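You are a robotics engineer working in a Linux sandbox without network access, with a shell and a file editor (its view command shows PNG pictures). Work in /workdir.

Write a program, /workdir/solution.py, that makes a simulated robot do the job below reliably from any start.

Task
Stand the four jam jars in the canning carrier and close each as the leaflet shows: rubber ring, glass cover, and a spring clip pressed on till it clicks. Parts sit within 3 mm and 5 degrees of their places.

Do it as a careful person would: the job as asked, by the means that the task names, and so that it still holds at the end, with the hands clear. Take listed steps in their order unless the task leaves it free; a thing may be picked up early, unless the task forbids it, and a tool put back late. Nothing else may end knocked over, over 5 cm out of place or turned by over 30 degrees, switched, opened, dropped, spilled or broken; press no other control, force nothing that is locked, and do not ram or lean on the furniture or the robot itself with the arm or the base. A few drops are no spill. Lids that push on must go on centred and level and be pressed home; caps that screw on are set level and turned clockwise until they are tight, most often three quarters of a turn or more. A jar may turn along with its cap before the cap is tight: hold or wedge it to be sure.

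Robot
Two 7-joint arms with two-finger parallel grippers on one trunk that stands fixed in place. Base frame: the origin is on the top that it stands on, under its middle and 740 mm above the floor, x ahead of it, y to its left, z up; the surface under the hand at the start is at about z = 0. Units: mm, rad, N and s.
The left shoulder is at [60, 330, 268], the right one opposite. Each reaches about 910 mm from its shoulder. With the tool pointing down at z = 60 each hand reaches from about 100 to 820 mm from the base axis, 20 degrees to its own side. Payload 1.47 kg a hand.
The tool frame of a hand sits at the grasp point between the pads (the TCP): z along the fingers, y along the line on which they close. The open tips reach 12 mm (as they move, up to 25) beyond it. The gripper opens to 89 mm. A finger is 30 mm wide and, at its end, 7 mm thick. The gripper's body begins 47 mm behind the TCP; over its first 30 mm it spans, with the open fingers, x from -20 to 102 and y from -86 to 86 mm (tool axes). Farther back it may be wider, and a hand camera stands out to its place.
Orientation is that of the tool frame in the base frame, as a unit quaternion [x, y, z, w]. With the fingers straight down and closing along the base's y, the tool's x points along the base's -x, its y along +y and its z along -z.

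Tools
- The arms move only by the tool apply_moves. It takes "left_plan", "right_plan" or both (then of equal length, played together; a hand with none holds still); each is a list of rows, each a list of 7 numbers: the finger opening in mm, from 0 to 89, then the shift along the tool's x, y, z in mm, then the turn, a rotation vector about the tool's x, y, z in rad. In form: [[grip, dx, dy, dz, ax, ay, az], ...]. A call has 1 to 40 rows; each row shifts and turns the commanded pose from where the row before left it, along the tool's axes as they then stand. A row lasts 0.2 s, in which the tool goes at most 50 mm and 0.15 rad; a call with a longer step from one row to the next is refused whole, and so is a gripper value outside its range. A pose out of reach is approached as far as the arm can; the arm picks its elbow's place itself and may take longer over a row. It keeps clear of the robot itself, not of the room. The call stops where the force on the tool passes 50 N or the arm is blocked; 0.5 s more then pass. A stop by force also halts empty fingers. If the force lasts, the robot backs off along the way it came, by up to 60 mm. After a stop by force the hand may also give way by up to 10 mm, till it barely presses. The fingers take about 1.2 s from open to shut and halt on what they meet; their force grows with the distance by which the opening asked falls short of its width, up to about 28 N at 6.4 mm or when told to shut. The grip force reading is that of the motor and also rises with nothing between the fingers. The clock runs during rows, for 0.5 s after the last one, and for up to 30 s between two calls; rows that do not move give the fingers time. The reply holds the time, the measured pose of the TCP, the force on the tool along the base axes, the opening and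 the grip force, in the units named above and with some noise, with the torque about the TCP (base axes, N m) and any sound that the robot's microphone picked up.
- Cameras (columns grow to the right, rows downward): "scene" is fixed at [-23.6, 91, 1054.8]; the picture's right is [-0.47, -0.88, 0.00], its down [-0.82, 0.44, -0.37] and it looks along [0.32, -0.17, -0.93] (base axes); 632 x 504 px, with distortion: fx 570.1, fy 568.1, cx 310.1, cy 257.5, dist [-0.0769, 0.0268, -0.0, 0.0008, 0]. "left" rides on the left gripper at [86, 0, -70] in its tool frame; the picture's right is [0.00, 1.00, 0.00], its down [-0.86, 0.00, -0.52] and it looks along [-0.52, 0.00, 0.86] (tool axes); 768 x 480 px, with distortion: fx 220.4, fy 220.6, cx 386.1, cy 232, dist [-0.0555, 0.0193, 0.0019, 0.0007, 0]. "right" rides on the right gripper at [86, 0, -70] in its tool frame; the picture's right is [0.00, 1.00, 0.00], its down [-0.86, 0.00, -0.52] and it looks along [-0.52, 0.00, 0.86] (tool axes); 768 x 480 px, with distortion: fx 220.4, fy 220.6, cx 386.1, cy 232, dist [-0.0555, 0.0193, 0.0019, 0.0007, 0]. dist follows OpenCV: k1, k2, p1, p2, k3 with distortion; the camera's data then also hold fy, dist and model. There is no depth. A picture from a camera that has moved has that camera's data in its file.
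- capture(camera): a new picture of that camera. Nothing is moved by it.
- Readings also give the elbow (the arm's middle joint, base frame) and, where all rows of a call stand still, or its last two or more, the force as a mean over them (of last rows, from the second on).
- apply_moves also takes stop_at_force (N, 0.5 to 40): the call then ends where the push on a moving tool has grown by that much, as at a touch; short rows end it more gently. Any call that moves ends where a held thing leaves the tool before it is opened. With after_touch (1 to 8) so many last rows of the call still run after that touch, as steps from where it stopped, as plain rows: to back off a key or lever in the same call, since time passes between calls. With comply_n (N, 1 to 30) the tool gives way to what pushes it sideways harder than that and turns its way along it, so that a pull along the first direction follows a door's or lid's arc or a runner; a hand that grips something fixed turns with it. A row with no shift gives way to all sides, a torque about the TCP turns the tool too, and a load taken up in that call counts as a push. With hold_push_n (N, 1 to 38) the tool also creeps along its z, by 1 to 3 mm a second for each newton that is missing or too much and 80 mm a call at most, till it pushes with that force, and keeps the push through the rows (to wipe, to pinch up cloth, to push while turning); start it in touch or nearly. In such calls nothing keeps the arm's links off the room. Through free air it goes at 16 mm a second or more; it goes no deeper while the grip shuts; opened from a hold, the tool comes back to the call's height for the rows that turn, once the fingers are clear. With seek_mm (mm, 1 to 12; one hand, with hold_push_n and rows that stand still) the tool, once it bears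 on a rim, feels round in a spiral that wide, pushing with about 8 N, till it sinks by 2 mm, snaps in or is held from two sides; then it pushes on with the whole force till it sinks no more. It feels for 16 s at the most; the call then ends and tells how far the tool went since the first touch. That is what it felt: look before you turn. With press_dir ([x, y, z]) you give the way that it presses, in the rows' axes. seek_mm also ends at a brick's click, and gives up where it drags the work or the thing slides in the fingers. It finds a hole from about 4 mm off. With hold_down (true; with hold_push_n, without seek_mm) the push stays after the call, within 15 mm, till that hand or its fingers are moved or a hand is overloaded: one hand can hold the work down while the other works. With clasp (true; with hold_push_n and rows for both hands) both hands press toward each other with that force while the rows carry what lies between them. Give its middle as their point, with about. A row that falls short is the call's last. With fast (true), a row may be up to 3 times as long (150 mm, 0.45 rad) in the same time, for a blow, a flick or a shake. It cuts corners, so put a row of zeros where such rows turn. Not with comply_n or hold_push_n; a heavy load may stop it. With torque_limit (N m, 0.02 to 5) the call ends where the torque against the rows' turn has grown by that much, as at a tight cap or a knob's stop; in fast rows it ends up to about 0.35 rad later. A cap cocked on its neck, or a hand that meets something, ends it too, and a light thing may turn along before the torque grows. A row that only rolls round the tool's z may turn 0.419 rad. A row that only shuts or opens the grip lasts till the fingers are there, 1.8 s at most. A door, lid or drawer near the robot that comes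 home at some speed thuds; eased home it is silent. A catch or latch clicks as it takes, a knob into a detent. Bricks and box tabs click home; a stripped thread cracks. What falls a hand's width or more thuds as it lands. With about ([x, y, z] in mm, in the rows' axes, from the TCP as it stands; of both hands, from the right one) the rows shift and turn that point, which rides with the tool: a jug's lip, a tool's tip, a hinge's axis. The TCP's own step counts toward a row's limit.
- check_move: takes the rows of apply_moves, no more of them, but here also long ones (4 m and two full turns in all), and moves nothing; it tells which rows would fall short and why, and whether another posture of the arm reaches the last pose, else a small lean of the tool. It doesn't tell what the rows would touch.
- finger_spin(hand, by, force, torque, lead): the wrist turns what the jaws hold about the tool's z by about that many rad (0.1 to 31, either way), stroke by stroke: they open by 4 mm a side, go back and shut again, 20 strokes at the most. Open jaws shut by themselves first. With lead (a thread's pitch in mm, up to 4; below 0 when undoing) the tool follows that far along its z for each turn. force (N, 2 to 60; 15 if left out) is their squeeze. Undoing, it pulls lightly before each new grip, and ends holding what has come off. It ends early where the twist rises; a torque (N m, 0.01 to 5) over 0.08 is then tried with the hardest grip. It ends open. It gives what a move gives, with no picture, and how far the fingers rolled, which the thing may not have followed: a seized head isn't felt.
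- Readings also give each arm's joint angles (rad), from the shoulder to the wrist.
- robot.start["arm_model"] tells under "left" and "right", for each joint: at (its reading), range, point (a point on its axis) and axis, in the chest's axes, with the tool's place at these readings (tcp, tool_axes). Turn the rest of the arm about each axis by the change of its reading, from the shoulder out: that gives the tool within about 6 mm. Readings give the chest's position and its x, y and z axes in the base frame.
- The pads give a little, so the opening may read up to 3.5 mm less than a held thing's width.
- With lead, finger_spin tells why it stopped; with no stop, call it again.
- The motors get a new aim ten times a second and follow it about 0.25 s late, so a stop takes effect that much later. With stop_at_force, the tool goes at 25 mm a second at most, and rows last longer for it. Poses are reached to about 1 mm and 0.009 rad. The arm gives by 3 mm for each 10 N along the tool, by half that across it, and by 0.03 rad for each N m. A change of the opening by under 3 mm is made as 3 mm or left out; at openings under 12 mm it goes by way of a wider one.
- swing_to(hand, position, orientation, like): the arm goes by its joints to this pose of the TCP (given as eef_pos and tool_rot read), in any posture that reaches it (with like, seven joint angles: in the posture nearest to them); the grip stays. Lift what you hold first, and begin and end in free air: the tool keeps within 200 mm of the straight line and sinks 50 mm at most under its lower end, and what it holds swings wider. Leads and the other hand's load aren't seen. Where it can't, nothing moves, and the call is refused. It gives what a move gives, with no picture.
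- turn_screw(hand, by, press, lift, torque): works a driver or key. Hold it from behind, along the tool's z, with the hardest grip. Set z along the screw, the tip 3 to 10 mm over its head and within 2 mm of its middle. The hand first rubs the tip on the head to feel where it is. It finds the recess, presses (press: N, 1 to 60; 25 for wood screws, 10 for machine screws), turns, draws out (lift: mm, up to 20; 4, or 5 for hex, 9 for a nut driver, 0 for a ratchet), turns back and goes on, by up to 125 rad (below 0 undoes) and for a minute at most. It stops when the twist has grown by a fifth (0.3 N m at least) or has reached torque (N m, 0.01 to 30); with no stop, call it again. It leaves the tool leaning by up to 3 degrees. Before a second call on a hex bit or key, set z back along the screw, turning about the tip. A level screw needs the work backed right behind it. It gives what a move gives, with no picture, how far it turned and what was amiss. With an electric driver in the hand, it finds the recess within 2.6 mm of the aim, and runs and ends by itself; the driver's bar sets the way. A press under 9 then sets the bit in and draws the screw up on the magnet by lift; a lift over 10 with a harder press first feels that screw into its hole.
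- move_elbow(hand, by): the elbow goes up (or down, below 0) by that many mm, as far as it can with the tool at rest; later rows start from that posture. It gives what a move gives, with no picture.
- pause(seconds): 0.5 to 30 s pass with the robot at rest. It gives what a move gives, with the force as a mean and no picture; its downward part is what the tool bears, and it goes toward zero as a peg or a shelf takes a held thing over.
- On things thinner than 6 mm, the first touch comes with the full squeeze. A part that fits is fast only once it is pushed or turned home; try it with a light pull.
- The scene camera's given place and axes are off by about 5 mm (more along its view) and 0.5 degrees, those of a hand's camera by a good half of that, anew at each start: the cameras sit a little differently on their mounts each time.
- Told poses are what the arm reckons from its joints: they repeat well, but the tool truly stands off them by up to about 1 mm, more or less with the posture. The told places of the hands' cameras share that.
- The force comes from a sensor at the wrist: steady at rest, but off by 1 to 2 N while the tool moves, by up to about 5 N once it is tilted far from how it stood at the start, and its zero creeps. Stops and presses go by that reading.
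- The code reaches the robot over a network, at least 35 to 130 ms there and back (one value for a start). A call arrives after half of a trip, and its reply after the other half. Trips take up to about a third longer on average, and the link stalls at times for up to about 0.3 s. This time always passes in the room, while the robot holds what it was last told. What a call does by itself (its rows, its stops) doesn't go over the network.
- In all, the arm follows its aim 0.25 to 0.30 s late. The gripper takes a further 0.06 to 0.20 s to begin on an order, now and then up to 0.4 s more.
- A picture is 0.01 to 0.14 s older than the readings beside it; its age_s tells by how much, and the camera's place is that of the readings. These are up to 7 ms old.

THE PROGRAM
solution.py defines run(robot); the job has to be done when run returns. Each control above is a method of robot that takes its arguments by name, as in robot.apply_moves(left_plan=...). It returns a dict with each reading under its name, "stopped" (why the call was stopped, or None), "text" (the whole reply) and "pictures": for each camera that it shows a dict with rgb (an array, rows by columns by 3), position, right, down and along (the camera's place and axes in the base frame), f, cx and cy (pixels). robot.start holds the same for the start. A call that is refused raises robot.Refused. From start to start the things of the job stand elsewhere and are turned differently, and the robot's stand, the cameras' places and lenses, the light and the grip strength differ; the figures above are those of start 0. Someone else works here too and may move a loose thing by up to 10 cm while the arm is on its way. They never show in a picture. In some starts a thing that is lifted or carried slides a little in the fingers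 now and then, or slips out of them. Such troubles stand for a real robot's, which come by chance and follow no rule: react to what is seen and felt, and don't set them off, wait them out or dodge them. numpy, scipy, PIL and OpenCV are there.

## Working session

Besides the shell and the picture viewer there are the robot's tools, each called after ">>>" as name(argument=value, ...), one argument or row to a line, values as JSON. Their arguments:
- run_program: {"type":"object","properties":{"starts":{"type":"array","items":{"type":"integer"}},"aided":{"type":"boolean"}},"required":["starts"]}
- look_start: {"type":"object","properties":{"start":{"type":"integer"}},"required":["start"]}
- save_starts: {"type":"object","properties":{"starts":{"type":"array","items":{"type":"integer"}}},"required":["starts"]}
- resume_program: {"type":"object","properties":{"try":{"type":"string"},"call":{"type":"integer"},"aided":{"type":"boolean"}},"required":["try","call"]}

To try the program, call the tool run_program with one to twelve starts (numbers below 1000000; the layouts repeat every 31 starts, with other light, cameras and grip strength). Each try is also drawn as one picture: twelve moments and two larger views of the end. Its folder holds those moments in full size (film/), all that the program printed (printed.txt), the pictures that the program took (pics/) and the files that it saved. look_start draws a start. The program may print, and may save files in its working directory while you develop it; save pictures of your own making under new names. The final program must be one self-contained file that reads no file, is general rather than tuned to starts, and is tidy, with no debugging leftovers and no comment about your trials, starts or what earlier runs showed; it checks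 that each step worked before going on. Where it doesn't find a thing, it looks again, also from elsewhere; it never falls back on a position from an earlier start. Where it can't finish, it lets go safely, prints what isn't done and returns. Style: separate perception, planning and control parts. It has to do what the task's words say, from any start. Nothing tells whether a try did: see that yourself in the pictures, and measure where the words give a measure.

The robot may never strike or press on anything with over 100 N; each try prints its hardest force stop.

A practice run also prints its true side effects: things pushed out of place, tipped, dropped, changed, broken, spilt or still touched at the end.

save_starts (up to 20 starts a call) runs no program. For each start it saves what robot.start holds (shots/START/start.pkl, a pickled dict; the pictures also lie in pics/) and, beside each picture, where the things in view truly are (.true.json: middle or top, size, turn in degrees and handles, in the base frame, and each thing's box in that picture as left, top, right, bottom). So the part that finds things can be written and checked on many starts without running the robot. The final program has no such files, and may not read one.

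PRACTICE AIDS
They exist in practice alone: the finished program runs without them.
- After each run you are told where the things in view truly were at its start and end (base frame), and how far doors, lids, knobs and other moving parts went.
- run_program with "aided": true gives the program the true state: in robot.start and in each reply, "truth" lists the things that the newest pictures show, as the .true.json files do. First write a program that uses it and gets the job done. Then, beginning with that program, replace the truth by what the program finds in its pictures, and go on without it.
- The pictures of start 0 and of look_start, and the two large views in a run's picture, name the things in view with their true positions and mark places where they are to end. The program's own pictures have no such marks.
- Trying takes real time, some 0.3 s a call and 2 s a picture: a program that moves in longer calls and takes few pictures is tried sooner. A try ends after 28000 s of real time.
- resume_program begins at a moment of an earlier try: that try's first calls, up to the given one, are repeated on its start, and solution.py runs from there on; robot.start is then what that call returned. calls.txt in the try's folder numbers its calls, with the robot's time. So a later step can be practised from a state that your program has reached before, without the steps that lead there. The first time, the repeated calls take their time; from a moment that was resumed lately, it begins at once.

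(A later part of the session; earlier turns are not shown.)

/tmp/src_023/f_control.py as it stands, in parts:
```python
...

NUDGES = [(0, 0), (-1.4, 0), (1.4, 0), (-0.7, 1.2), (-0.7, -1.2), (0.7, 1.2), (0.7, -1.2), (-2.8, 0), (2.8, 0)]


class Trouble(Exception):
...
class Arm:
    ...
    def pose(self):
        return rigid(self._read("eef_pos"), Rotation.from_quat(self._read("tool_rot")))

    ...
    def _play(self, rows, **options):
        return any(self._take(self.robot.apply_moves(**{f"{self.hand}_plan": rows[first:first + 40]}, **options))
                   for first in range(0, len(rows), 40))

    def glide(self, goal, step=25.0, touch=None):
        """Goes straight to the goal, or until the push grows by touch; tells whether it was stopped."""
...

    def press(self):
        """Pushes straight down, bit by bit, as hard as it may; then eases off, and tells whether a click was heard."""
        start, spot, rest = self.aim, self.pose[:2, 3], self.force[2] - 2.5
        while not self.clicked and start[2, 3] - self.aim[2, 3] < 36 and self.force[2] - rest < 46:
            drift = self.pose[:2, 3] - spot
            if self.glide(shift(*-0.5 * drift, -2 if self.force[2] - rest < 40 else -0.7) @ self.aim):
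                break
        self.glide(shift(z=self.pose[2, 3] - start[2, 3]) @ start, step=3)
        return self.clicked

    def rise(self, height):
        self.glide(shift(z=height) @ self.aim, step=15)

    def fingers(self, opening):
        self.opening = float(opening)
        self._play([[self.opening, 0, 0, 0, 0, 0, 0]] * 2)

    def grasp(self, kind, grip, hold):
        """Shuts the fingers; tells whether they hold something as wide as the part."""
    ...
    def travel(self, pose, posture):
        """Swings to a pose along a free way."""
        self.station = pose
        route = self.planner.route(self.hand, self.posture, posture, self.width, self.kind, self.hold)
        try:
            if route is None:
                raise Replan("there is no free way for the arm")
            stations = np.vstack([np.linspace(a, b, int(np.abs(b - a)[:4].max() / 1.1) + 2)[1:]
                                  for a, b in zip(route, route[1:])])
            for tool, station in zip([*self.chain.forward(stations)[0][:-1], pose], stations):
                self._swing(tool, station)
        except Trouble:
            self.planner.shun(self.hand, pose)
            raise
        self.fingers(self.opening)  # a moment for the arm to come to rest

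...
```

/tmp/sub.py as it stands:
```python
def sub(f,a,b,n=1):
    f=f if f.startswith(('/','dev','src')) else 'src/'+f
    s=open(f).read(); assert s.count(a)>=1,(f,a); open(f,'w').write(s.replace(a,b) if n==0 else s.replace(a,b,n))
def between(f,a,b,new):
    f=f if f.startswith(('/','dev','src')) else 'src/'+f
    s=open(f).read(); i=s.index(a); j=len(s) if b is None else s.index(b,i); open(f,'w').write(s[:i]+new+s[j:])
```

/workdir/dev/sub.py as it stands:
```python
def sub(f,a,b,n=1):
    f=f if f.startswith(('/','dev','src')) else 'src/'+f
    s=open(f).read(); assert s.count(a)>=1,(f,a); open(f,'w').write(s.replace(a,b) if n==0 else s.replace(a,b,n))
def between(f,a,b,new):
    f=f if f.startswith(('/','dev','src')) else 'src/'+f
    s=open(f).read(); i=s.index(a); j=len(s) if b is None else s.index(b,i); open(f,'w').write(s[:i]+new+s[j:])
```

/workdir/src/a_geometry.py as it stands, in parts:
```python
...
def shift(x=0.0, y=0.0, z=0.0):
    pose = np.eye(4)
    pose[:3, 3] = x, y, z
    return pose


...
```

```bash
cd /workdir && grep -n "NOCLICK\|PRESS" runs/023_start68/log.txt runs/023_start74/log.txt | cut -c1-80; n=$(grep -n "PRESS False" runs/023_start68/log.txt | head -1 | cut -d: -f1); ./lg 023_start68 $((n-88)) $((n+42)) 110 | awk 'NR<=14 || NR%2==0 || /PRESS|HIGH|snap|click/' | head -60
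```

```text
runs/023_start68/log.txt:1070:PRESS False max 41.8
runs/023_start68/log.txt:1118:PRESS True max -1.0
runs/023_start68/log.txt:1270:PRESS True max 23.3
runs/023_start68/log.txt:1420:PRESS True max 17.2
runs/023_start68/log.txt:1603:PRESS True max 17.9
runs/023_start74/log.txt:1132:PRESS True max 15.7
runs/023_start74/log.txt:1272:PRESS True max 19.1
runs/023_start74/log.txt:1557:PRESS False max 45.7
runs/023_start74/log.txt:1613:PRESS True max 26.3
runs/023_start74/log.txt:1960:PRESS True max 26.5

514 a l [214.7,-304,155] F [-0.7,0.1,0.3] w20.7   aim [0.2,0.1,-0.6] 0.29
515 cap
 hand clip s 0.37 d [-0.1,0.1,0.2] [0,0] err [-232.7,-23.1,112] yaw -13 tilt 90
 wide clip s 0.38 d [1.2,0.7,1.8] [0,0] err [-232.4,-24.5,113.7] yaw -13 tilt 90
 tip clip s 0.39 d [0.8,0.4,3.9] [3.8,0] err [-232.8,-25.2,115.8] yaw -13 tilt 90
 see cover s 0.29 d [-0.1,-0.2,0] [0,0] err [-0.4,-0.3,0]
516 a l [214.6,-304.9,150.1] F [-0.7,0,0.3] w20.7   aim [0.1,-0.6,-0.3] 0.29
517 a l [214.8,-304.2,145.5] F [-0.4,0,0.8] w20.7   aim [0.3,0.1,0.1] 0.29
518 a l [214.7,-304.1,144] F [-0.6,0.1,0.4] w18.8   aim [0.2,0.2,0.1] 0.29
519 a l [214.7,-304.2,142.2] F [-0.6,0,0.4] w18.8   aim [0.2,0.1,-0.2] 0.29
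520 a l [215,-304,140.6] F [-0.8,0,0.3] w18.8   aim [0.5,0.3,-0.3] 0.29
521 a l [214.9,-304.1,139.7] F [-0.6,0,0.2] w18.8   aim [0.4,0.2,0.3] 0.29
522 a l [214.8,-304.3,136.8] F [-0.5,0,0.2] w18.8   aim [0.3,0,-1.1] 0.29
524 a l [214.8,-303.9,134.8] F [-0.6,0.3,0.3] w18.8   aim [0.3,0.4,-0.1] 0.29
526 a l [214.7,-304.1,130.9] F [-0.2,0.4,0] w18.8   aim [0.2,0.2,-1] 0.29
528 a l [214.6,-304.9,128.9] F [-0.6,0.3,0.4] w18.8   aim [0.1,-0.6,0] 0.29
530 a l [214.5,-304.5,125.8] F [-0.6,-0.1,0.5] w18.8   aim [0,-0.2,-0.1] 0.29
532 a l [214.5,-304.6,122.8] F [-0.3,0,0.4] w18.8   aim [0,-0.3,-0.1] 0.29
534 a l [214.7,-304.8,120.7] F [-0.6,0.4,2.1] w18.8   aim [0.2,-0.5,0.8] 0.29
536 a l [214.7,-305,120.7] F [-0.6,0.6,4] w18.8   aim [0.2,-0.7,2.2] 0.29
HIGH clip 3.29
537 a l [214.5,-305.2,119.2] F [-0.9,0,5.4] w18.8   aim [0,-0.9,2.7] 0.31
539 a l [214.6,-305.4,119.1] F [-1.7,2.3,10.9] w18.8   aim [0,-1.3,6.6] 0.31
541 a l [214.7,-305.6,119.1] F [-1.5,3.6,15.5] w18.8   aim [0,-2,10.6] 0.37
543 a l [214.9,-306.1,119.2] F [-2.1,4.9,20.5] w18.8   aim [0.3,-3.3,14.7] 0.54
545 a l [214.9,-306.2,119.1] F [-1.5,4.7,25.1] w18.8   aim [0.6,-4.5,18.6] 0.87
547 a l [215,-306.4,119.1] F [-1.9,4.8,28.7] w18.8   aim [0.9,-6,22.6] 1.18
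549 a l [215,-306.5,119] F [-1.9,4.2,32.7] w18.8   aim [1.2,-7.5,26.5] 1.58
551 a l [214.9,-306.5,118.9] F [-1.5,3.8,36.7] w19.3   aim [1.4,-9,30.4] 1.87
553 a l [214.8,-306.5,118.2] F [-2.2,3.1,40.2] w19.6   aim [1.5,-10.5,33.7] 2.28
555 a l [214.4,-304.7,117.7] F [-0.6,0.6,1.7] w19.9   aim [-0.1,-0.4,0.2] 0.24
PRESS False max 41.8
556 a l [215,-304.2,144.7] F [-0.5,0.2,-2.6] w19.6 snap  aim [0.5,0.1,-0.7] 0.21
558 a l [215.3,-303.3,143.7] F [-0.7,0.3,-2.5] w19.6   aim [0.6,-0.4,-0.2] 0.24
560 a l [215.2,-303.5,140.8] F [-0.5,0,-2.7] w19.6   aim [0.5,-0.6,-0.1] 0.24
562 a l [215.1,-303.2,137.9] F [-0.4,0,-2.8] w19.6   aim [0.4,-0.3,0] 0.24
564 a l [215.1,-303.1,133.8] F [-0.4,0,-2.6] w19.6   aim [0.4,-0.2,-1.1] 0.21
566 a l [215,-303,131.8] F [-0.4,0.2,-2.7] w19.6   aim [0.3,-0.1,-0.1] 0.24
568 a l [214.9,-303,128.9] F [-0.2,-0.1,-2.6] w19.6   aim [0.2,-0.1,0] 0.24
570 a l [214.8,-303,126] F [-0.3,0.1,-2.8] w19.6   aim [0.1,-0.1,0.1] 0.24
572 a l [214.6,-303.7,123.1] F [-0.5,0.1,-2.8] w19.6   aim [-0.1,-0.8,0.2] 0.24
574 a l [214.6,-303.5,120.1] F [-0.4,0.3,-2.8] w19.6   aim [-0.1,-0.6,0.2] 0.24
576 a l [214.8,-303.6,118.6] F [-0.6,0.8,-0.3] w19.6   aim [0.1,-0.7,0.9] 0.24
```

```bash
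cd /workdir && ./lg 023_start74 1462 1616 120 | grep -v "^$" | awk '/see|hand|PRESS|HIGH|snap|click|MOVE/ || NR%3==0' | head -52
```

```text
 see clip s 0.47 d [0.6,-0.8,0] [0,1.2] err [0.6,-0.2,-0.5] yaw 1
795 a r [475.5,-238.9,129.3] F [-0.6,0.7,-0.6] w21.2   aim [-0.1,0.4,0.8] 0.12
 hand clip s 0.47 d [-0.5,0.4,-0.2] [0,0] err [-0.4,-0.1,-0.2] yaw -0
 wide clip s 0.47 d [1,-0.2,1.1] [0,0] err [0.8,0.9,1.2] yaw -0
798 a r [295.2,-101.9,191.4] F [-0.4,0.5,-0.7] w21.2 
 hand clip s 0.46 d [-0.1,-0.4,0.1] [0,0] err [0.9,-0.2,-0.2] yaw -0
 wide clip s 0.46 d [3.4,0.8,3.9] [0,0] err [-1.3,2.8,3.5] yaw -0
 see cover s 0.31 d [-0.2,0.3,0] [0,0] err [-0.2,0.1,0]
800 a r [295,-100.8,154.4] F [-0.3,0.6,-0.3] w21.2   aim [-0.4,0.1,-0.2] 0.21
 hand clip s 0.44 d [0.5,0.7,0.8] [0,0] err [-0.1,0,-0.2] yaw -0
 wide clip s 0.45 d [1,0.6,1.5] [0,0] err [-0.2,0.6,0.5] yaw -0
 see cover s 0.31 d [-0.2,-0.2,0] [0,0] err [-0.4,0.2,0]
802 a r [295.8,-101,148.8] F [-0.6,0.6,-0.3] w21.2   aim [-0.2,0.1,0] 0.21
805 a r [295.6,-101.1,141.4] F [-0.7,0.6,-0.5] w21.2   aim [-0.4,0,0.6] 0.21
808 a r [295.5,-101.3,136.5] F [-0.4,0.8,-0.5] w21.2   aim [-0.5,-0.2,0.2] 0.21
811 a r [295.7,-101.2,131.9] F [-0.5,0.4,-0.4] w21.2   aim [-0.3,-0.1,0.1] 0.21
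814 a r [295.5,-101.2,127.7] F [-0.6,0.8,-0.4] w21.2   aim [-0.5,-0.1,0.4] 0.21
817 a r [295.6,-101.3,123.1] F [-0.6,0.7,-0.4] w20.8   aim [-0.4,-0.2,0.3] 0.21
820 a r [296.1,-100.9,118.3] F [-0.6,0.7,-0.1] w20.8   aim [0.1,0.2,0] 0.21
HIGH clip 2.45
822 a r [296.5,-100.4,118.1] F [-2.2,-0.5,6.6] w20.8   aim [0.5,0.7,3.3] 0.29
825 a r [296.4,-99.8,117.9] F [-6.8,-1.6,19.5] w20.8   aim [0.5,2.2,9.1] 0.21
828 a r [296.6,-99.9,116.4] F [-7.6,-2,27.3] w20.8   aim [1.2,3.5,13.6] 0.27
831 a r [296.8,-99.7,116.3] F [-11.3,-4,39.9] w21.2   aim [2.1,5.2,19.5] 0.37
834 a r [296.9,-99.9,116.2] F [-12.5,-2.1,42.7] w21.2   aim [3.1,6.6,21.5] 0.81
837 a r [296,-101.3,116.4] F [-1.3,0.6,2.6] w21.2   aim [0,-0.2,0.5] 0.18
PRESS False max 45.7
839 a r [296.4,-102.8,143.9] F [-0.7,0.3,-0.7] w21.2   aim [0,-0.4,0.1] 0.21
842 a r [296.2,-102.7,139.2] F [-0.3,0.2,-0.4] w21.2   aim [-0.2,-0.3,-0.1] 0.21
845 a r [296,-102.7,134.8] F [-0.5,0.2,-0.5] w21.2   aim [-0.4,-0.3,0] 0.21
848 a r [296.2,-102.7,130.1] F [-0.6,0.3,-0.3] w21.2   aim [-0.2,-0.3,-0.2] 0.21
851 a r [296.2,-102.6,125.7] F [-0.3,0.3,-0.4] w21.2   aim [-0.2,-0.2,-0.1] 0.21
854 a r [296.2,-102.7,120.9] F [-0.2,0.3,-0.4] w21.2   aim [-0.2,-0.3,-0.4] 0.21
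857 a r [296.6,-102.2,118.1] F [-1.1,-0.1,3.3] w20.8   aim [0.2,0.2,1.3] 0.27
HIGH clip 2.35
859 a r [296.7,-102,118.2] F [-2.3,-2.1,10.2] w20.8   aim [0.5,0.4,5.4] 0.37
862 a r [297.3,-101.6,118] F [-6.2,-5.1,23.5] w20.8   aim [1.7,1.4,11.2] 0.23
863 a r [296.9,-101.9,116.9] F [-7.7,-6.3,26.3] w20.8 snap  aim [1.6,1.4,12.1] 0.23
PRESS True max 26.3
```

```bash
cd /workdir && for r in 023_start88 023_start69 023_start85; do n=$(grep -n "HIGH jar 1[45]" runs/$r/log.txt | head -1 | cut -d: -f1); m=$(head -$n runs/$r/log.txt | grep -n MOVE | tail -1 | cut -d: -f1); echo $r; ./lg $r $m $((n+140)) 130 | grep -E "MOVE|see|hand|wide|tip|HIGH|PLACED|ASKEW" | awk '/MOVE/{c++} c<2' ; done; cat /tmp/sp1.txt /tmp/sp2.txt
```

```text
023_start88
MOVE left jar [365,443,0] -> seat [266,82,5] tilt 0 w 54 cost 1.06 cpu 0.31
 see jar s 0.48 d [-0.5,1.3,0] [0,0] err [0.8,0.5,-0.5]
 see jar s 0.5 d [0.4,-0.2,0] [0,0] err [1.2,0.4,-0.5]
 see jar s 0.52 d [0,-0.5,0] [0,0] err [1.4,-0.1,-0.5]
 hand jar s 0.54 d [-0.2,-0.8,-0.4] [0,0] err [0.9,0.1,-0.7]
 wide jar s 0.54 d [-0.2,-0.8,-0.5] [0,0] err [0.9,0.1,-0.8]
 tip jar s 0.54 d [-0.6,-0.9,-0.5] [0.4,0] err [0.7,0,-0.8]
 hand jar s 0.57 d [0.2,-0.2,0.1] [0,0] err [0.9,-0.1,-0.3]
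 wide jar s 0.57 d [0.2,-0.3,0.1] [0,0] err [1,-0.1,-0.3]
 tip jar s 0.58 d [-0.2,-0.1,0.2] [0.7,0] err [1,0.1,-0.2]
 see carrier s 0.43 d [0.5,1.1,0] [0,0] err [0.5,-0.1,-0.5] yaw -0
 hand jar s 0.56 d [0.1,0.1,-0.1] [0,0] err [0.8,-0.3,-0.6]
 wide jar s 0.56 d [0.1,0.2,-0.1] [0,0] err [0.8,-0.3,-0.6]
 tip jar s 0.57 d [-0.1,0.1,-0.1] [0.4,0] err [0.8,-0.3,-0.6]
 see carrier s 0.43 d [0.1,-0.1,0] [0,0] err [0.5,-0.2,-0.5] yaw -0
HIGH jar 14.92
HIGH jar 15.02
HIGH jar 15.22
HIGH jar -0.08
 see jar s 0.49 d [-0.2,-0.3,0] [0,0] err [0.8,-0.5,-0.5]
PLACED jar [-0.15,-0.35] 0.0
023_start69
MOVE left jar [378,369,0] -> seat [218,-50,5] tilt 0 w 54 cost 0.89 cpu 0.18
 see jar s 0.41 d [1.1,0.9,0] [0,0] err [1.3,0.3,-0.5]
 see jar s 0.47 d [0.3,-0.3,0] [0,0] err [1.7,0.2,-0.5]
 see jar s 0.46 d [-0.3,0.3,0] [0,0] err [1.3,0.3,-0.5]
 hand jar s 0.49 d [-0.5,-0.4,-0.5] [0,0] err [1.2,0.1,0.2]
 wide jar s 0.5 d [-1.6,-0.2,-1] [0,0] err [0.2,-0.4,-0.3]
 tip jar s 0.51 d [-0.9,-0.3,-1] [-0.6,0] err [0.4,-0.3,-0.2]
 hand jar s 0.45 d [0.2,0,0.1] [0,0] err [-0.2,0,-1]
 wide jar s 0.45 d [-0.8,0,-0.2] [0,0] err [0.6,0.6,-1.2]
 tip jar s 0.47 d [-1,0,0] [1,0] err [0.2,0.3,-1.1]
 see carrier s 0.33 d [0.4,-0.7,0] [0,0] err [-0.2,-0.6,-0.5] yaw 0
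 hand jar s 0.43 d [0.5,-0.1,0.2] [0,0] err [-1.2,-0.6,-0.7]
 wide jar s 0.44 d [-1.6,0.1,-0.6] [0,0] err [0.5,0.5,-1.5]
 tip jar s 0.44 d [-0.9,0.2,0] [1,0] err [-0.5,-0.4,-0.9]
 see carrier s 0.36 d [-0.1,0.1,0] [0,0] err [-0.2,-0.4,-0.5] yaw 0
HIGH jar 14.69
HIGH jar 15.09
HIGH jar -0.21
 see jar s 0.35 d [-0.4,-1.2,0] [0,0] err [0.5,0.3,-0.5]
PLACED jar [-0.35,-1.2] 0.0
023_start85
MOVE left jar [508,415,0] -> seat [208,200,5] tilt 15 w 54 cost 3.43 cpu 0.24
 see jar s 0.5 d [1.1,0.7,0] [0,0] err [0.1,1,-0.5]
 see jar s 0.5 d [0.5,-0.2,0] [0,0] err [0.7,0.9,-0.5]
 see jar s 0.57 d [-0.2,-0.3,0] [0,0] err [0.6,0.6,-0.5]
 hand jar s 0.59 d [-0.4,-0.6,-0.8] [0,0] err [0,0.5,-0.9]
 wide jar s 0.59 d [-0.8,-0.8,-1.2] [0,0] err [-0.3,0.3,-1.4]
 tip jar s 0.59 d [-0.3,-0.8,-1] [-0.2,0] err [0,0.3,-1.1]
 hand jar s 0.55 d [-0.3,-0.1,-0.5] [0,0] err [-0.4,1.1,-0.6]
 wide jar s 0.55 d [-0.6,-0.1,-0.8] [0,0] err [-0.5,0.8,-0.9]
 tip jar s 0.56 d [0.1,0,-1] [-1,0] err [-0.6,0.9,-1.1]
 see carrier s 0.44 d [1.7,0,0] [0,0] err [-0.4,1.9,-0.5] yaw 0
 hand jar s 0.55 d [-0.2,0.1,-0.4] [0,0] err [-0.6,0.4,-1]
 wide jar s 0.55 d [-0.2,0.1,-0.3] [0,0] err [-0.6,0.5,-0.9]
 tip jar s 0.55 d [0.4,0.2,-0.6] [-1,0] err [-0.7,0.5,-1.2]
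 see carrier s 0.42 d [-0.2,-0.2,0] [0,0] err [-0.3,1.8,-0.5] yaw 0
HIGH jar 14.05
HIGH jar -1.35
 see jar s 0.51 d [0.3,-0.8,0] [0,0] err [-0.5,1.8,-0.5]
PLACED jar [0.35,-0.8] 0.0
```

```bash
cd /workdir && pgrep -af simplan; cat /tmp/sp1.txt /tmp/sp2.txt; python3 - <<'EOF'
exec(open('dev/sub.py').read())
between('f_control.py','    def press(self):','    def rise(self','''    def press(self):
        """Pushes straight down, bit by bit, as hard as it may; then eases off, and tells whether a click was heard."""
        start, spot, rest = self.aim, self.pose[:2, 3], self.force - (0, 0, 2.5)
        depth, push, aside = 0, np.zeros(3), np.zeros(2)
        while not self.clicked and depth < 36 and push[2] < 46:
            step = 2 if push[2] < 40 else 0.7
            aside *= (depth + 2 + step) / (depth + 2)
            depth += step
            if self.glide(shift(*aside, -depth) @ start):
                break
            # Under load the arm bends away sideways, the more the harder it pushes; the aim makes up for that.
            push = self.force - rest
            aside += 0.8 * (spot - self.pose[:2, 3] + SIDEWAYS_GIVE * push[:2])
        self.glide(shift(z=self.pose[2, 3] - start[2, 3]) @ start, step=3)
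        self.settle()
        return self.clicked

''')
sub('f_control.py','''    def fingers(self, opening):
        self.opening = float(opening)
        self._play([[self.opening, 0, 0, 0, 0, 0, 0]] * 2)
''','''    def settle(self):
        self._play([[self.opening, 0, 0, 0, 0, 0, 0]] * 2)

    def fingers(self, opening):
        self.opening = float(opening)
        self.settle()
''')
sub('f_control.py','self.fingers(self.opening)  # a moment for the arm to come to rest','self.settle()')
sub('f_control.py','(-2.8, 0), (2.8, 0)]\n','(-2.8, 0), (2.8, 0)]\nSIDEWAYS_GIVE = 0.15  # of the arm, in mm for each N\n')
EOF
```

```text
(no output)
```

```bash
cd /workdir && grep -h "TROUBLE.*slipped" runs/*/log.txt | sort | uniq -c; grep -h -B1 "TROUBLE.*slipped" runs/02[0-3]*/log.txt | grep -v TROUBLE | grep -v "^--" | sed -E 's/ q \[.*\]//; s/F \[[^]]*\]//; s/ t [0-9.]+ [0-9]+//' | cut -c1-170; sleep 420; cat /tmp/sp1.txt /tmp/sp2.txt
```

```text
      1 TROUBLE Trouble a jar slipped out of the fingers
     11 TROUBLE a clip slipped out of the fingers
      4 TROUBLE a cover slipped out of the fingers
      1 TROUBLE a jar slipped out of the fingers
      2 TROUBLE a ring slipped out of the fingers
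105 swing r [520.3, -324.6, 110.1]  w 0.0 22.9 dq 0.19 STOP stopped (right hand): the held thing left the tool; the commanded pose is now the measured one 
377 apply r [411.4, 175.8, 76.7]  w 43.8 0.1  STOP stopped in row 5 (right hand): the held thing left the tool; the commanded pose is now the measured one 
670 swing r [443.8, -414.5, 127.9]  w 49.3 0.0 dq 0.23 STOP stopped (right hand): the held thing left the tool; the commanded pose is now the measured one 
74 apply l [524.7, 254.2, 126.9]  w 42.0 0.0  STOP stopped in row 5 (left hand): the held thing left the tool; the commanded pose is now the measured one 
558 swing l [346.5, 188.9, 151.2]  w 10.3 0.1 dq 0.19 STOP stopped (left hand): the held thing left the tool; the commanded pose is now the measured one thud
635 swing r [432.4, -242.8, 141.0]  w 9.9 0.2 dq 0.31 STOP stopped (right hand): the held thing left the tool; the commanded pose is now the measured one 
796 apply r [379.4, -6.4, 88.6]  w 48.8 0.0  STOP stopped in row 5 (right hand): the held thing left the tool; the commanded pose is now the measured one 
457 apply r [415.5, -93.4, 85.0]  w 42.5 0.1  STOP stopped in row 5 (right hand): the held thing left the tool; the commanded pose is now the measured one 
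566 swing l [620.9, 19.6, 98.0]  w 49.0 0.0 dq 0.35 STOP stopped (left hand): the held thing left the tool; the commanded pose is now the measured one 
1170 swing l [253.8, -195.4, 149.7]  w 10.1 0.1 dq 0.60 STOP stopped (left hand): the held thing left the tool; the commanded pose is now the measured one 
738 apply l [413.3, -249.7, 88.6]  w 49.3 0.1  STOP stopped in row 5 (left hand): the held thing left the tool; the commanded pose is now the measured one 
718 swing l [417.4, 103.9, 90.2]  w 48.8 0.0 dq 0.48 STOP stopped (left hand): the held thing left the tool; the commanded pose is now the measured one 
959 apply r [323.3, -182.1, 126.0]  w 7.5 0.1  STOP stopped in row 1 (right hand): the held thing left the tool; the commanded pose is now the measured one 
591 swing l [586.0, 156.4, 107.0]  w 49.6 0.1 dq 0.69 STOP stopped (left hand): the held thing left the tool; the commanded pose is now the measured one 
719 swing l [92.7, -80.6, 87.8]  w 48.4 0.0 dq 0.84 STOP stopped (left hand): the held thing left the tool; the commanded pose is now the measured one 
22 riR32w10(lee12) clR> clR15>(lee18) 66
23 jaL(lee13) jaL30(lee18) riL20w10(lee16) coL15(lee19) clL> clR> 88
8 jaL30(lee15) clL55>(lee12) clR> clR> clR> 100
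30 x x x x x riL8w10(lee6) riL30>w6c25 clL> 66
11 clR30>(lee7) clR> clR15>(lee10) 60
12 riR8w10(lee12) coR(lee15) clR> clR30>w10 67
13 riR20w10(lee13) clL> clR> clR> 113
14 clR30>(lee8) 39
15 coL15(lee11) clR> 55
17 jaR(lee17) riR20w10(lee10) riR20w10(lee16) clR> clR> clR55>(lee19) clR> clR30>w10 143
```

```bash
cd /workdir && cat /tmp/sp1.txt | cut -c1-220 | tail -40; echo ------; cat /tmp/sp2.txt | cut -c1-220 | tail -40; ps aux | grep simplan | head; wc -l src/*.py
```

```text
22 riR32w10(lee12) clR> clR15>(lee18) 66
23 jaL(lee13) jaL30(lee18) riL20w10(lee16) coL15(lee19) clL> clR> 88
8 jaL30(lee15) clL55>(lee12) clR> clR> clR> 100
30 x x x x x riL8w10(lee6) riL30>w6c25 clL> 66
11 clR30>(lee7) clR> clR15>(lee10) 60
------
12 riR8w10(lee12) coR(lee15) clR> clR30>w10 67
13 riR20w10(lee13) clL> clR> clR> 113
14 clR30>(lee8) 39
15 coL15(lee11) clR> 55
17 jaR(lee17) riR20w10(lee10) riR20w10(lee16) clR> clR> clR55>(lee19) clR> clR30>w10 143
agent     9533  0.0  0.0   4320  2660 ?        S    22:51   0:00 grep simplan
  116 src/a_geometry.py
  114 src/b_body.py
  145 src/c_parts.py
  184 src/d1_views.py
   99 src/d2_detect.py
  151 src/d3_outline.py
   74 src/d4_room.py
  129 src/d5_things.py
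  400 src/e_planning.py
  209 src/f_control.py
  335 src/g_job.py
 1956 total
```

```bash
cd /workdir && cat src/g_job.py
```

```text
# ======================================================================================
# The job
# ======================================================================================

# Where the left hand goes to look over the bench (x, y, z, turn); the right hand mirrors it.
OVERVIEW = [(380, 90, 330, 175), (380, 290, 330, -150), (380, 290, 330, -90),
            (340, 300, 330, -35), (410, 190, 330, 15), (360, 60, 330, 30)]
CLOSER_LOOKS = [(220, 120, 220, -20), (330, 30, 220, -60), (520, 60, 220, 140), (600, 200, 220, -170),
                (520, 330, 220, -120), (430, 560, 220, -100), (260, 620, 220, -50), (260, 620, 220, 20)]
MOST_MOVES, MOST_TROUBLES, MOST_LOOKS = 40, 8, 5  # for each kind of part
GOOD_FIT, FAIR_FIT = (2.2, 3.5), (3.0, 5.0)  # how far a part may sit from its place, in mm and degrees


class Job:
    def __init__(self, robot):
        self.world = World()
        self.planner = Planner(robot.start, self.world)
        self.arms = {hand: Arm(robot, hand, self.planner) for hand in HANDS}
        self.misses = []  # spots at which a part was looked for in vain
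        self.corrections = 0

    def arm(self, hand):
        """Gets the other arm out of the way, so that this one can work."""
        if self.planner.working != hand:
            self.park(other(hand))
            self.planner.working = hand
        return self.arms[hand]

    def park(self, hand):
        arm = self.arms[hand]
        try:
            arm.travel(*self.planner.parking[hand])
        except Trouble:
            arm.rise(80)
            arm.travel(*self.planner.parking[hand])
        self.planner.rest(hand, arm.posture)

    def hands_in_turn(self):
        return sorted(HANDS, key=lambda hand: hand != self.planner.working)

    # ---- getting to know the bench

    def survey(self, stations):
        views = []
        for hand in self.hands_in_turn():
            arm, side = self.arm(hand), 1 if hand == "left" else -1
            arm.fingers(88)
            for x, y, z, turn in stations:
                poses = [shift(x + more, side * y, z) @ spin(side * turn) @ DOWNWARD for more in (0, 50, -50)]
                views.append(arm.look_from(np.array(poses)))
        return [view.past(self.world.load()) for view in views if view]

    def calibrate_cameras(self, carrier):
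        """Calibrates both cameras on the carrier, which stands near the given pose; tells whether that worked."""
        self.world.carrier = Thing(CARRIER, carrier)
        for hand in self.hands_in_turn():
            for height, turns in ((160, (100, 0, -100)), (130, (-50, 50, 150))):
                pose = calibrate(self.arm(hand).look_around(carrier[:2, 3], height, turns), carrier)
                if pose is not None:
                    carrier = self.world.carrier.pose = pose
                    break
            else:
                return False
        return True

    def get_bearings(self):
        for stations in (OVERVIEW, OVERVIEW + CLOSER_LOOKS, OVERVIEW):
            views = self.survey(stations)
            learn_bench_colour(views)
            self.world.room = find_backdrop(views) or self.world.room
            carrier = spot_carrier(views)
            if carrier is not None and self.calibrate_cameras(carrier):
                self.world.room = find_backdrop(views) or self.world.room
                self.take_stock(views)
                return
        raise Trouble("the carrier was not found")

    def take_stock(self, views):
        """Finds all loose parts anew, with a closer search if any is missing."""
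        if not self.find_loose_parts(views):
            self.find_loose_parts(views + self.survey(CLOSER_LOOKS))

    def is_new(self, part):
        """Whether a part that seems to be there has not been gone for in vain twice before."""
        return sum(np.linalg.norm(part.middle - spot) < 20 for spot in self.misses) < 2

    def find_loose_parts(self, views):
        """Tells whether all parts are accounted for."""
        world, chart = self.world, Chart(views, *BENCH)
        world.loose = [part for part in world.loose if part.stack is not None]
        for kind in STEPS:
            world.on_bench += [thing.middle for thing in world.things()]
            if world.unseen(kind):
                self.gather(chart, kind)
            if kind is RING and not world.rack:
                world.rack = [Thing(RACK, part.pose @ shift(z=-RACK_TOP)) for part in world.loose
                              if part.kind is RING and part.pose[2, 3] > RACK_TOP / 2]
        world.on_bench += [thing.middle for thing in world.things()]
        return not any(map(world.unseen, STEPS))

    def gather(self, chart, kind):
        """Notes the loose parts of one kind; where the chart leaves a doubt, a hand goes and looks."""
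        world, looked_at = self.world, []

        def is_plausible(part):
            taken = looked_at + [known.middle for known in world.loose if known.kind.name == kind.name]
            return (self.is_new(part) and self.planner.is_free(part)
                    and all(np.linalg.norm(part.middle - spot) > 40 for spot in taken))

        for part, sure in find_parts(chart, kind.name, is_plausible, lambda part: world.remoteness(part.middle)):
            spot = part.middle
            if sure or (self.examine(self.arm(self.planner.hand_for(spot)), part) and is_plausible(part)):
                world.loose.append(part)
            else:
                looked_at.append(spot)
            if not world.unseen(kind) or len(looked_at) == MOST_LOOKS:
                return

    def examine(self, arm, part, views=()):
        """Looks at a part from several sides, and notes how it lies; tells whether it is there at all."""
        views = [*views, *arm.look_around(part.middle, part.pose[2, 3] + part.kind.top + 120, (70, 0, -70))]
        found = identify(views, part) if views else None
        if found:
            (part.kind, part.pose), part.examined = found, True
        else:
            self.misses.append(part.middle)
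        return bool(found)

    # ---- taking a part

    def sight(self, arm, part, expected):
        """Measures a part that the hand is going for; one that lies otherwise than expected calls for a new plan."""
        view = arm.look()
        pose = measure([view], part.kind, expected)
        if pose is None or (apart(pose, expected) > 4.5 and not part.examined):
            arm.rise(np.clip(140 - arm.aim[2, 3], 0, 80))
            if not part.examined and self.examine(arm, part, [view]):
                raise Replan(f"a {part.kind.name} is not quite where it was seen")
            self.misses += [part.middle] * part.examined
            raise Trouble(f"a {part.kind.name} is not where it was seen")
        if part.kind is COVER and part.stack is None and is_upturned(view, pose):
            part.kind, part.pose = UPTURNED_COVER, pose
            raise Replan("a cover lies upside down")
        return pose

    def pick(self, arm, visit, grip):
        part, pose = visit.target, visit.pose
        arm.fingers(grip.opening)
        arm.travel(visit.hover, visit.posture)
        for height in (part.kind.top - grip.floor + 6, 0):
            pose = self.sight(arm, part, pose)
            arm.descend(shift(z=height) @ pose @ grip.hold)
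        view = arm.look()
        closer = measure([view], part.kind, pose, reach=2, turn=3)
        part.pose = pose if closer is None else closer
        # The pads centre the part and square it up between them; along them it stays where it is.
        x, _, z, _ = (inv(view.tool) @ part.pose @ grip.hold)[:, 3]
        if not arm.grasp(part.kind, grip, grip.hold @ shift(-x, 0, -z)):
            self.misses.append(part.middle)
            raise Trouble(f"the fingers missed a {part.kind.name}")
        self.world.loose.remove(part)
        arm.rise(part.kind.hover)
        self.check_hold(arm)

    def check_hold(self, arm):
        """Notes how the part sits in the hand, and gives the view past it."""
        view = arm.look()
        pose = measure_in_hand(view, arm.kind, view.tool @ inv(arm.hold))
        if pose is not None:
            arm.hold = inv(pose) @ view.tool
        return view.past(placed_balls(view.tool @ inv(arm.hold), arm.kind.bulk))

    # ---- putting it down

    def sight_seat(self, views, place):
        """Measures what the part is to go on, and gives the part's place as seen from here."""
        support = place.stack[-1] if place.stack else self.world.carrier
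        views = views if place.stack else [view.past(self.world.load()) for view in views]
        pose = measure(views, support.kind, support.pose, 5, 3)
        if pose is None:
            raise Trouble(f"the {support.kind.name} is not where it was seen")
        support.pose = pose
        return self.world.seat(place.stack, place.kind).pose

    def put_in_place(self, arm, visit, grip):
        place, kind, views = visit.target, arm.kind, []
        turn = inv(place.pose) @ visit.pose
        for height in (kind.rim + 13, kind.rim + 8):
            views.append(self.check_hold(arm))
            seat = self.sight_seat(views, place)
            arm.descend(shift(z=height) @ seat @ turn @ arm.hold)
        if not arm.feel_home(seat @ turn @ arm.hold):
            raise Trouble(f"a {kind.name} did not go home in its place")
        arm.release(grip.opening, kind.hover)
        if kind is CLIP:
            place.stack.append(Thing(kind, seat, stack=place.stack))
        else:
            self.inspect(arm, replace(place, pose=seat))

    def inspect(self, arm, place):
        """Measures a part that has been let go in its place; one that sits badly is noted as still loose."""
        kind, views = place.kind, [arm.look()]
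        limits = GOOD_FIT if self.corrections < 4 else FAIR_FIT
        for turns in ((), (70, -70)):
            views += arm.look_around(place.middle, 190, turns)
            pose = measure(views, kind, place.pose, reach=8, turn=15)
            if pose is not None and np.less(misfit(pose, place.pose), limits).all():
                place.stack.append(Thing(kind, pose, stack=place.stack))
                return
        if pose is None:
            raise Trouble(f"a {kind.name} is not in its place")
        self.world.loose.append(Thing(kind, pose, stack=place.stack))
        self.corrections += 1

    def put_on_bench(self, arm, visit, grip):
        kind = visit.target.kind
        self.check_hold(arm)
        goal = visit.pose @ grip.let_go @ arm.hold
        arm.descend(shift(z=7) @ goal)
        arm.set_down(goal, grip.beyond)
        arm.release(grip.opening, kind.hover)
        pose = measure([arm.look()], kind, visit.pose)
        self.world.loose.append(replace(visit.target, pose=visit.pose if pose is None else pose, cost=0))

    # ---- getting out of trouble

    def free_hand(self, move):
        """Gets the working hand clear; tells whether it held a part and could put that down on the bench."""
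        arm = self.arms[self.planner.working]
        if arm.kind:
            try:
                visit = self.planner.way_back(move)
                arm.rise(np.clip(max(move.pick.hover[2, 3], move.place.hover[2, 3]) - arm.aim[2, 3], 0, arm.kind.hover))
                arm.travel(visit.hover, visit.posture)
                self.put_on_bench(arm, visit, replace(move.grip, let_go=np.eye(4)))
                return True
            except Trouble:
                arm.put_down_here()
        arm.release(max(arm.opening, move.grip.opening), np.clip(150 - arm.aim[2, 3], 0, 110))
        return False

    def check_carrier(self, arm, overview):
        """Measures the carrier anew, also if it has been moved."""
        for guess in (self.world.carrier.pose, spot_carrier(overview)):
            if guess is not None:
                guess = shift(*guess[:3, 3]) @ spin(heading(self.world.carrier.pose))
                views = arm.look_around(guess[:2, 3], 190, (70, -70))
                pose = locate_carrier([view.past(self.world.load()) for view in views], guess)
                if pose is not None:
                    self.world.move_carrier(pose)
                    return

    def search_places(self, arm, kind):
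        """Looks whether a part has got to one of the open places; it is then taken up again and put there properly."""
        self.world.loose = [part for part in self.world.loose if part.stack is None]
        for place in self.world.open_places(kind):
            pose = find_in_place(arm.look_around(place.middle, 190, (-70, 70)), place)
            if pose is not None and self.is_new(place):
                self.world.loose.append(replace(place, pose=pose))

    def recover(self, move, kind):
        """Looks at everything anew; at the carrier too if the hand had got as far as that."""
        at_carrier = apart(self.arms[self.planner.working].pose, self.world.carrier.pose) < 150
        put_back = self.free_hand(move)
        views = self.survey(OVERVIEW)
        if at_carrier:
            self.check_carrier(self.arm(move.hand), views)
            if not put_back:
                self.search_places(self.arm(move.hand), kind)
        self.take_stock(views)

    # ---- the steps

    def next_move(self, kind):
        move = None if any(self.world.stacks) else self.planner.early_move()
        move = move or self.planner.next_move(*self.world.work_for(kind))
        if move is None:
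            self.find_loose_parts(self.survey(OVERVIEW + CLOSER_LOOKS))
            move = self.planner.next_move(*self.world.work_for(kind))
        if move is None:
            raise Trouble(f"no {kind.name} was found that can be brought to its place")
        return move

    def carry_out(self, move):
        arm = self.arm(move.hand)
        if not self.planner.can_carry(move):
            raise Replan("there is no free way for the part")
        self.pick(arm, move.pick, move.grip)
        arm.travel(move.place.hover, move.place.posture)
        put = self.put_on_bench if move.place.target.stack is None else self.put_in_place
        put(arm, move.place, move.grip)
        self.planner.shunned.clear()

    def fill(self, kind):
        """Puts a part of this kind in each of the four places."""
        troubles, self.misses = 0, []
        for _ in range(MOST_MOVES):
            move = self.next_move(kind)
            try:
                self.carry_out(move)
            except Replan:
                self.free_hand(move)
            except Trouble:
                troubles += 1
                self.recover(move, kind)
                if troubles == MOST_TROUBLES and self.world.missing(kind):
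                    raise
            if not self.world.missing(kind):
                return
        raise Trouble(f"the {kind.name}s took too many moves")

    def work(self):
        self.get_bearings()
        for kind in STEPS:
            if kind is RING:
                self.planner.choose_tab_turn()
            self.fill(kind)

    def withdraw(self):
        try:
            self.park(self.planner.working)
        except Trouble:
            self.arms[self.planner.working].rise(60)


def run(robot):
    job = Job(robot)
    try:
        job.work()
    except Trouble as trouble:
        missing = ", ".join(f"{job.world.missing(kind)} of the {kind.name}s" for kind in STEPS if job.world.missing(kind))
        print(f"Not done, because {trouble}. Not in place: {missing}.")
    job.withdraw()
```

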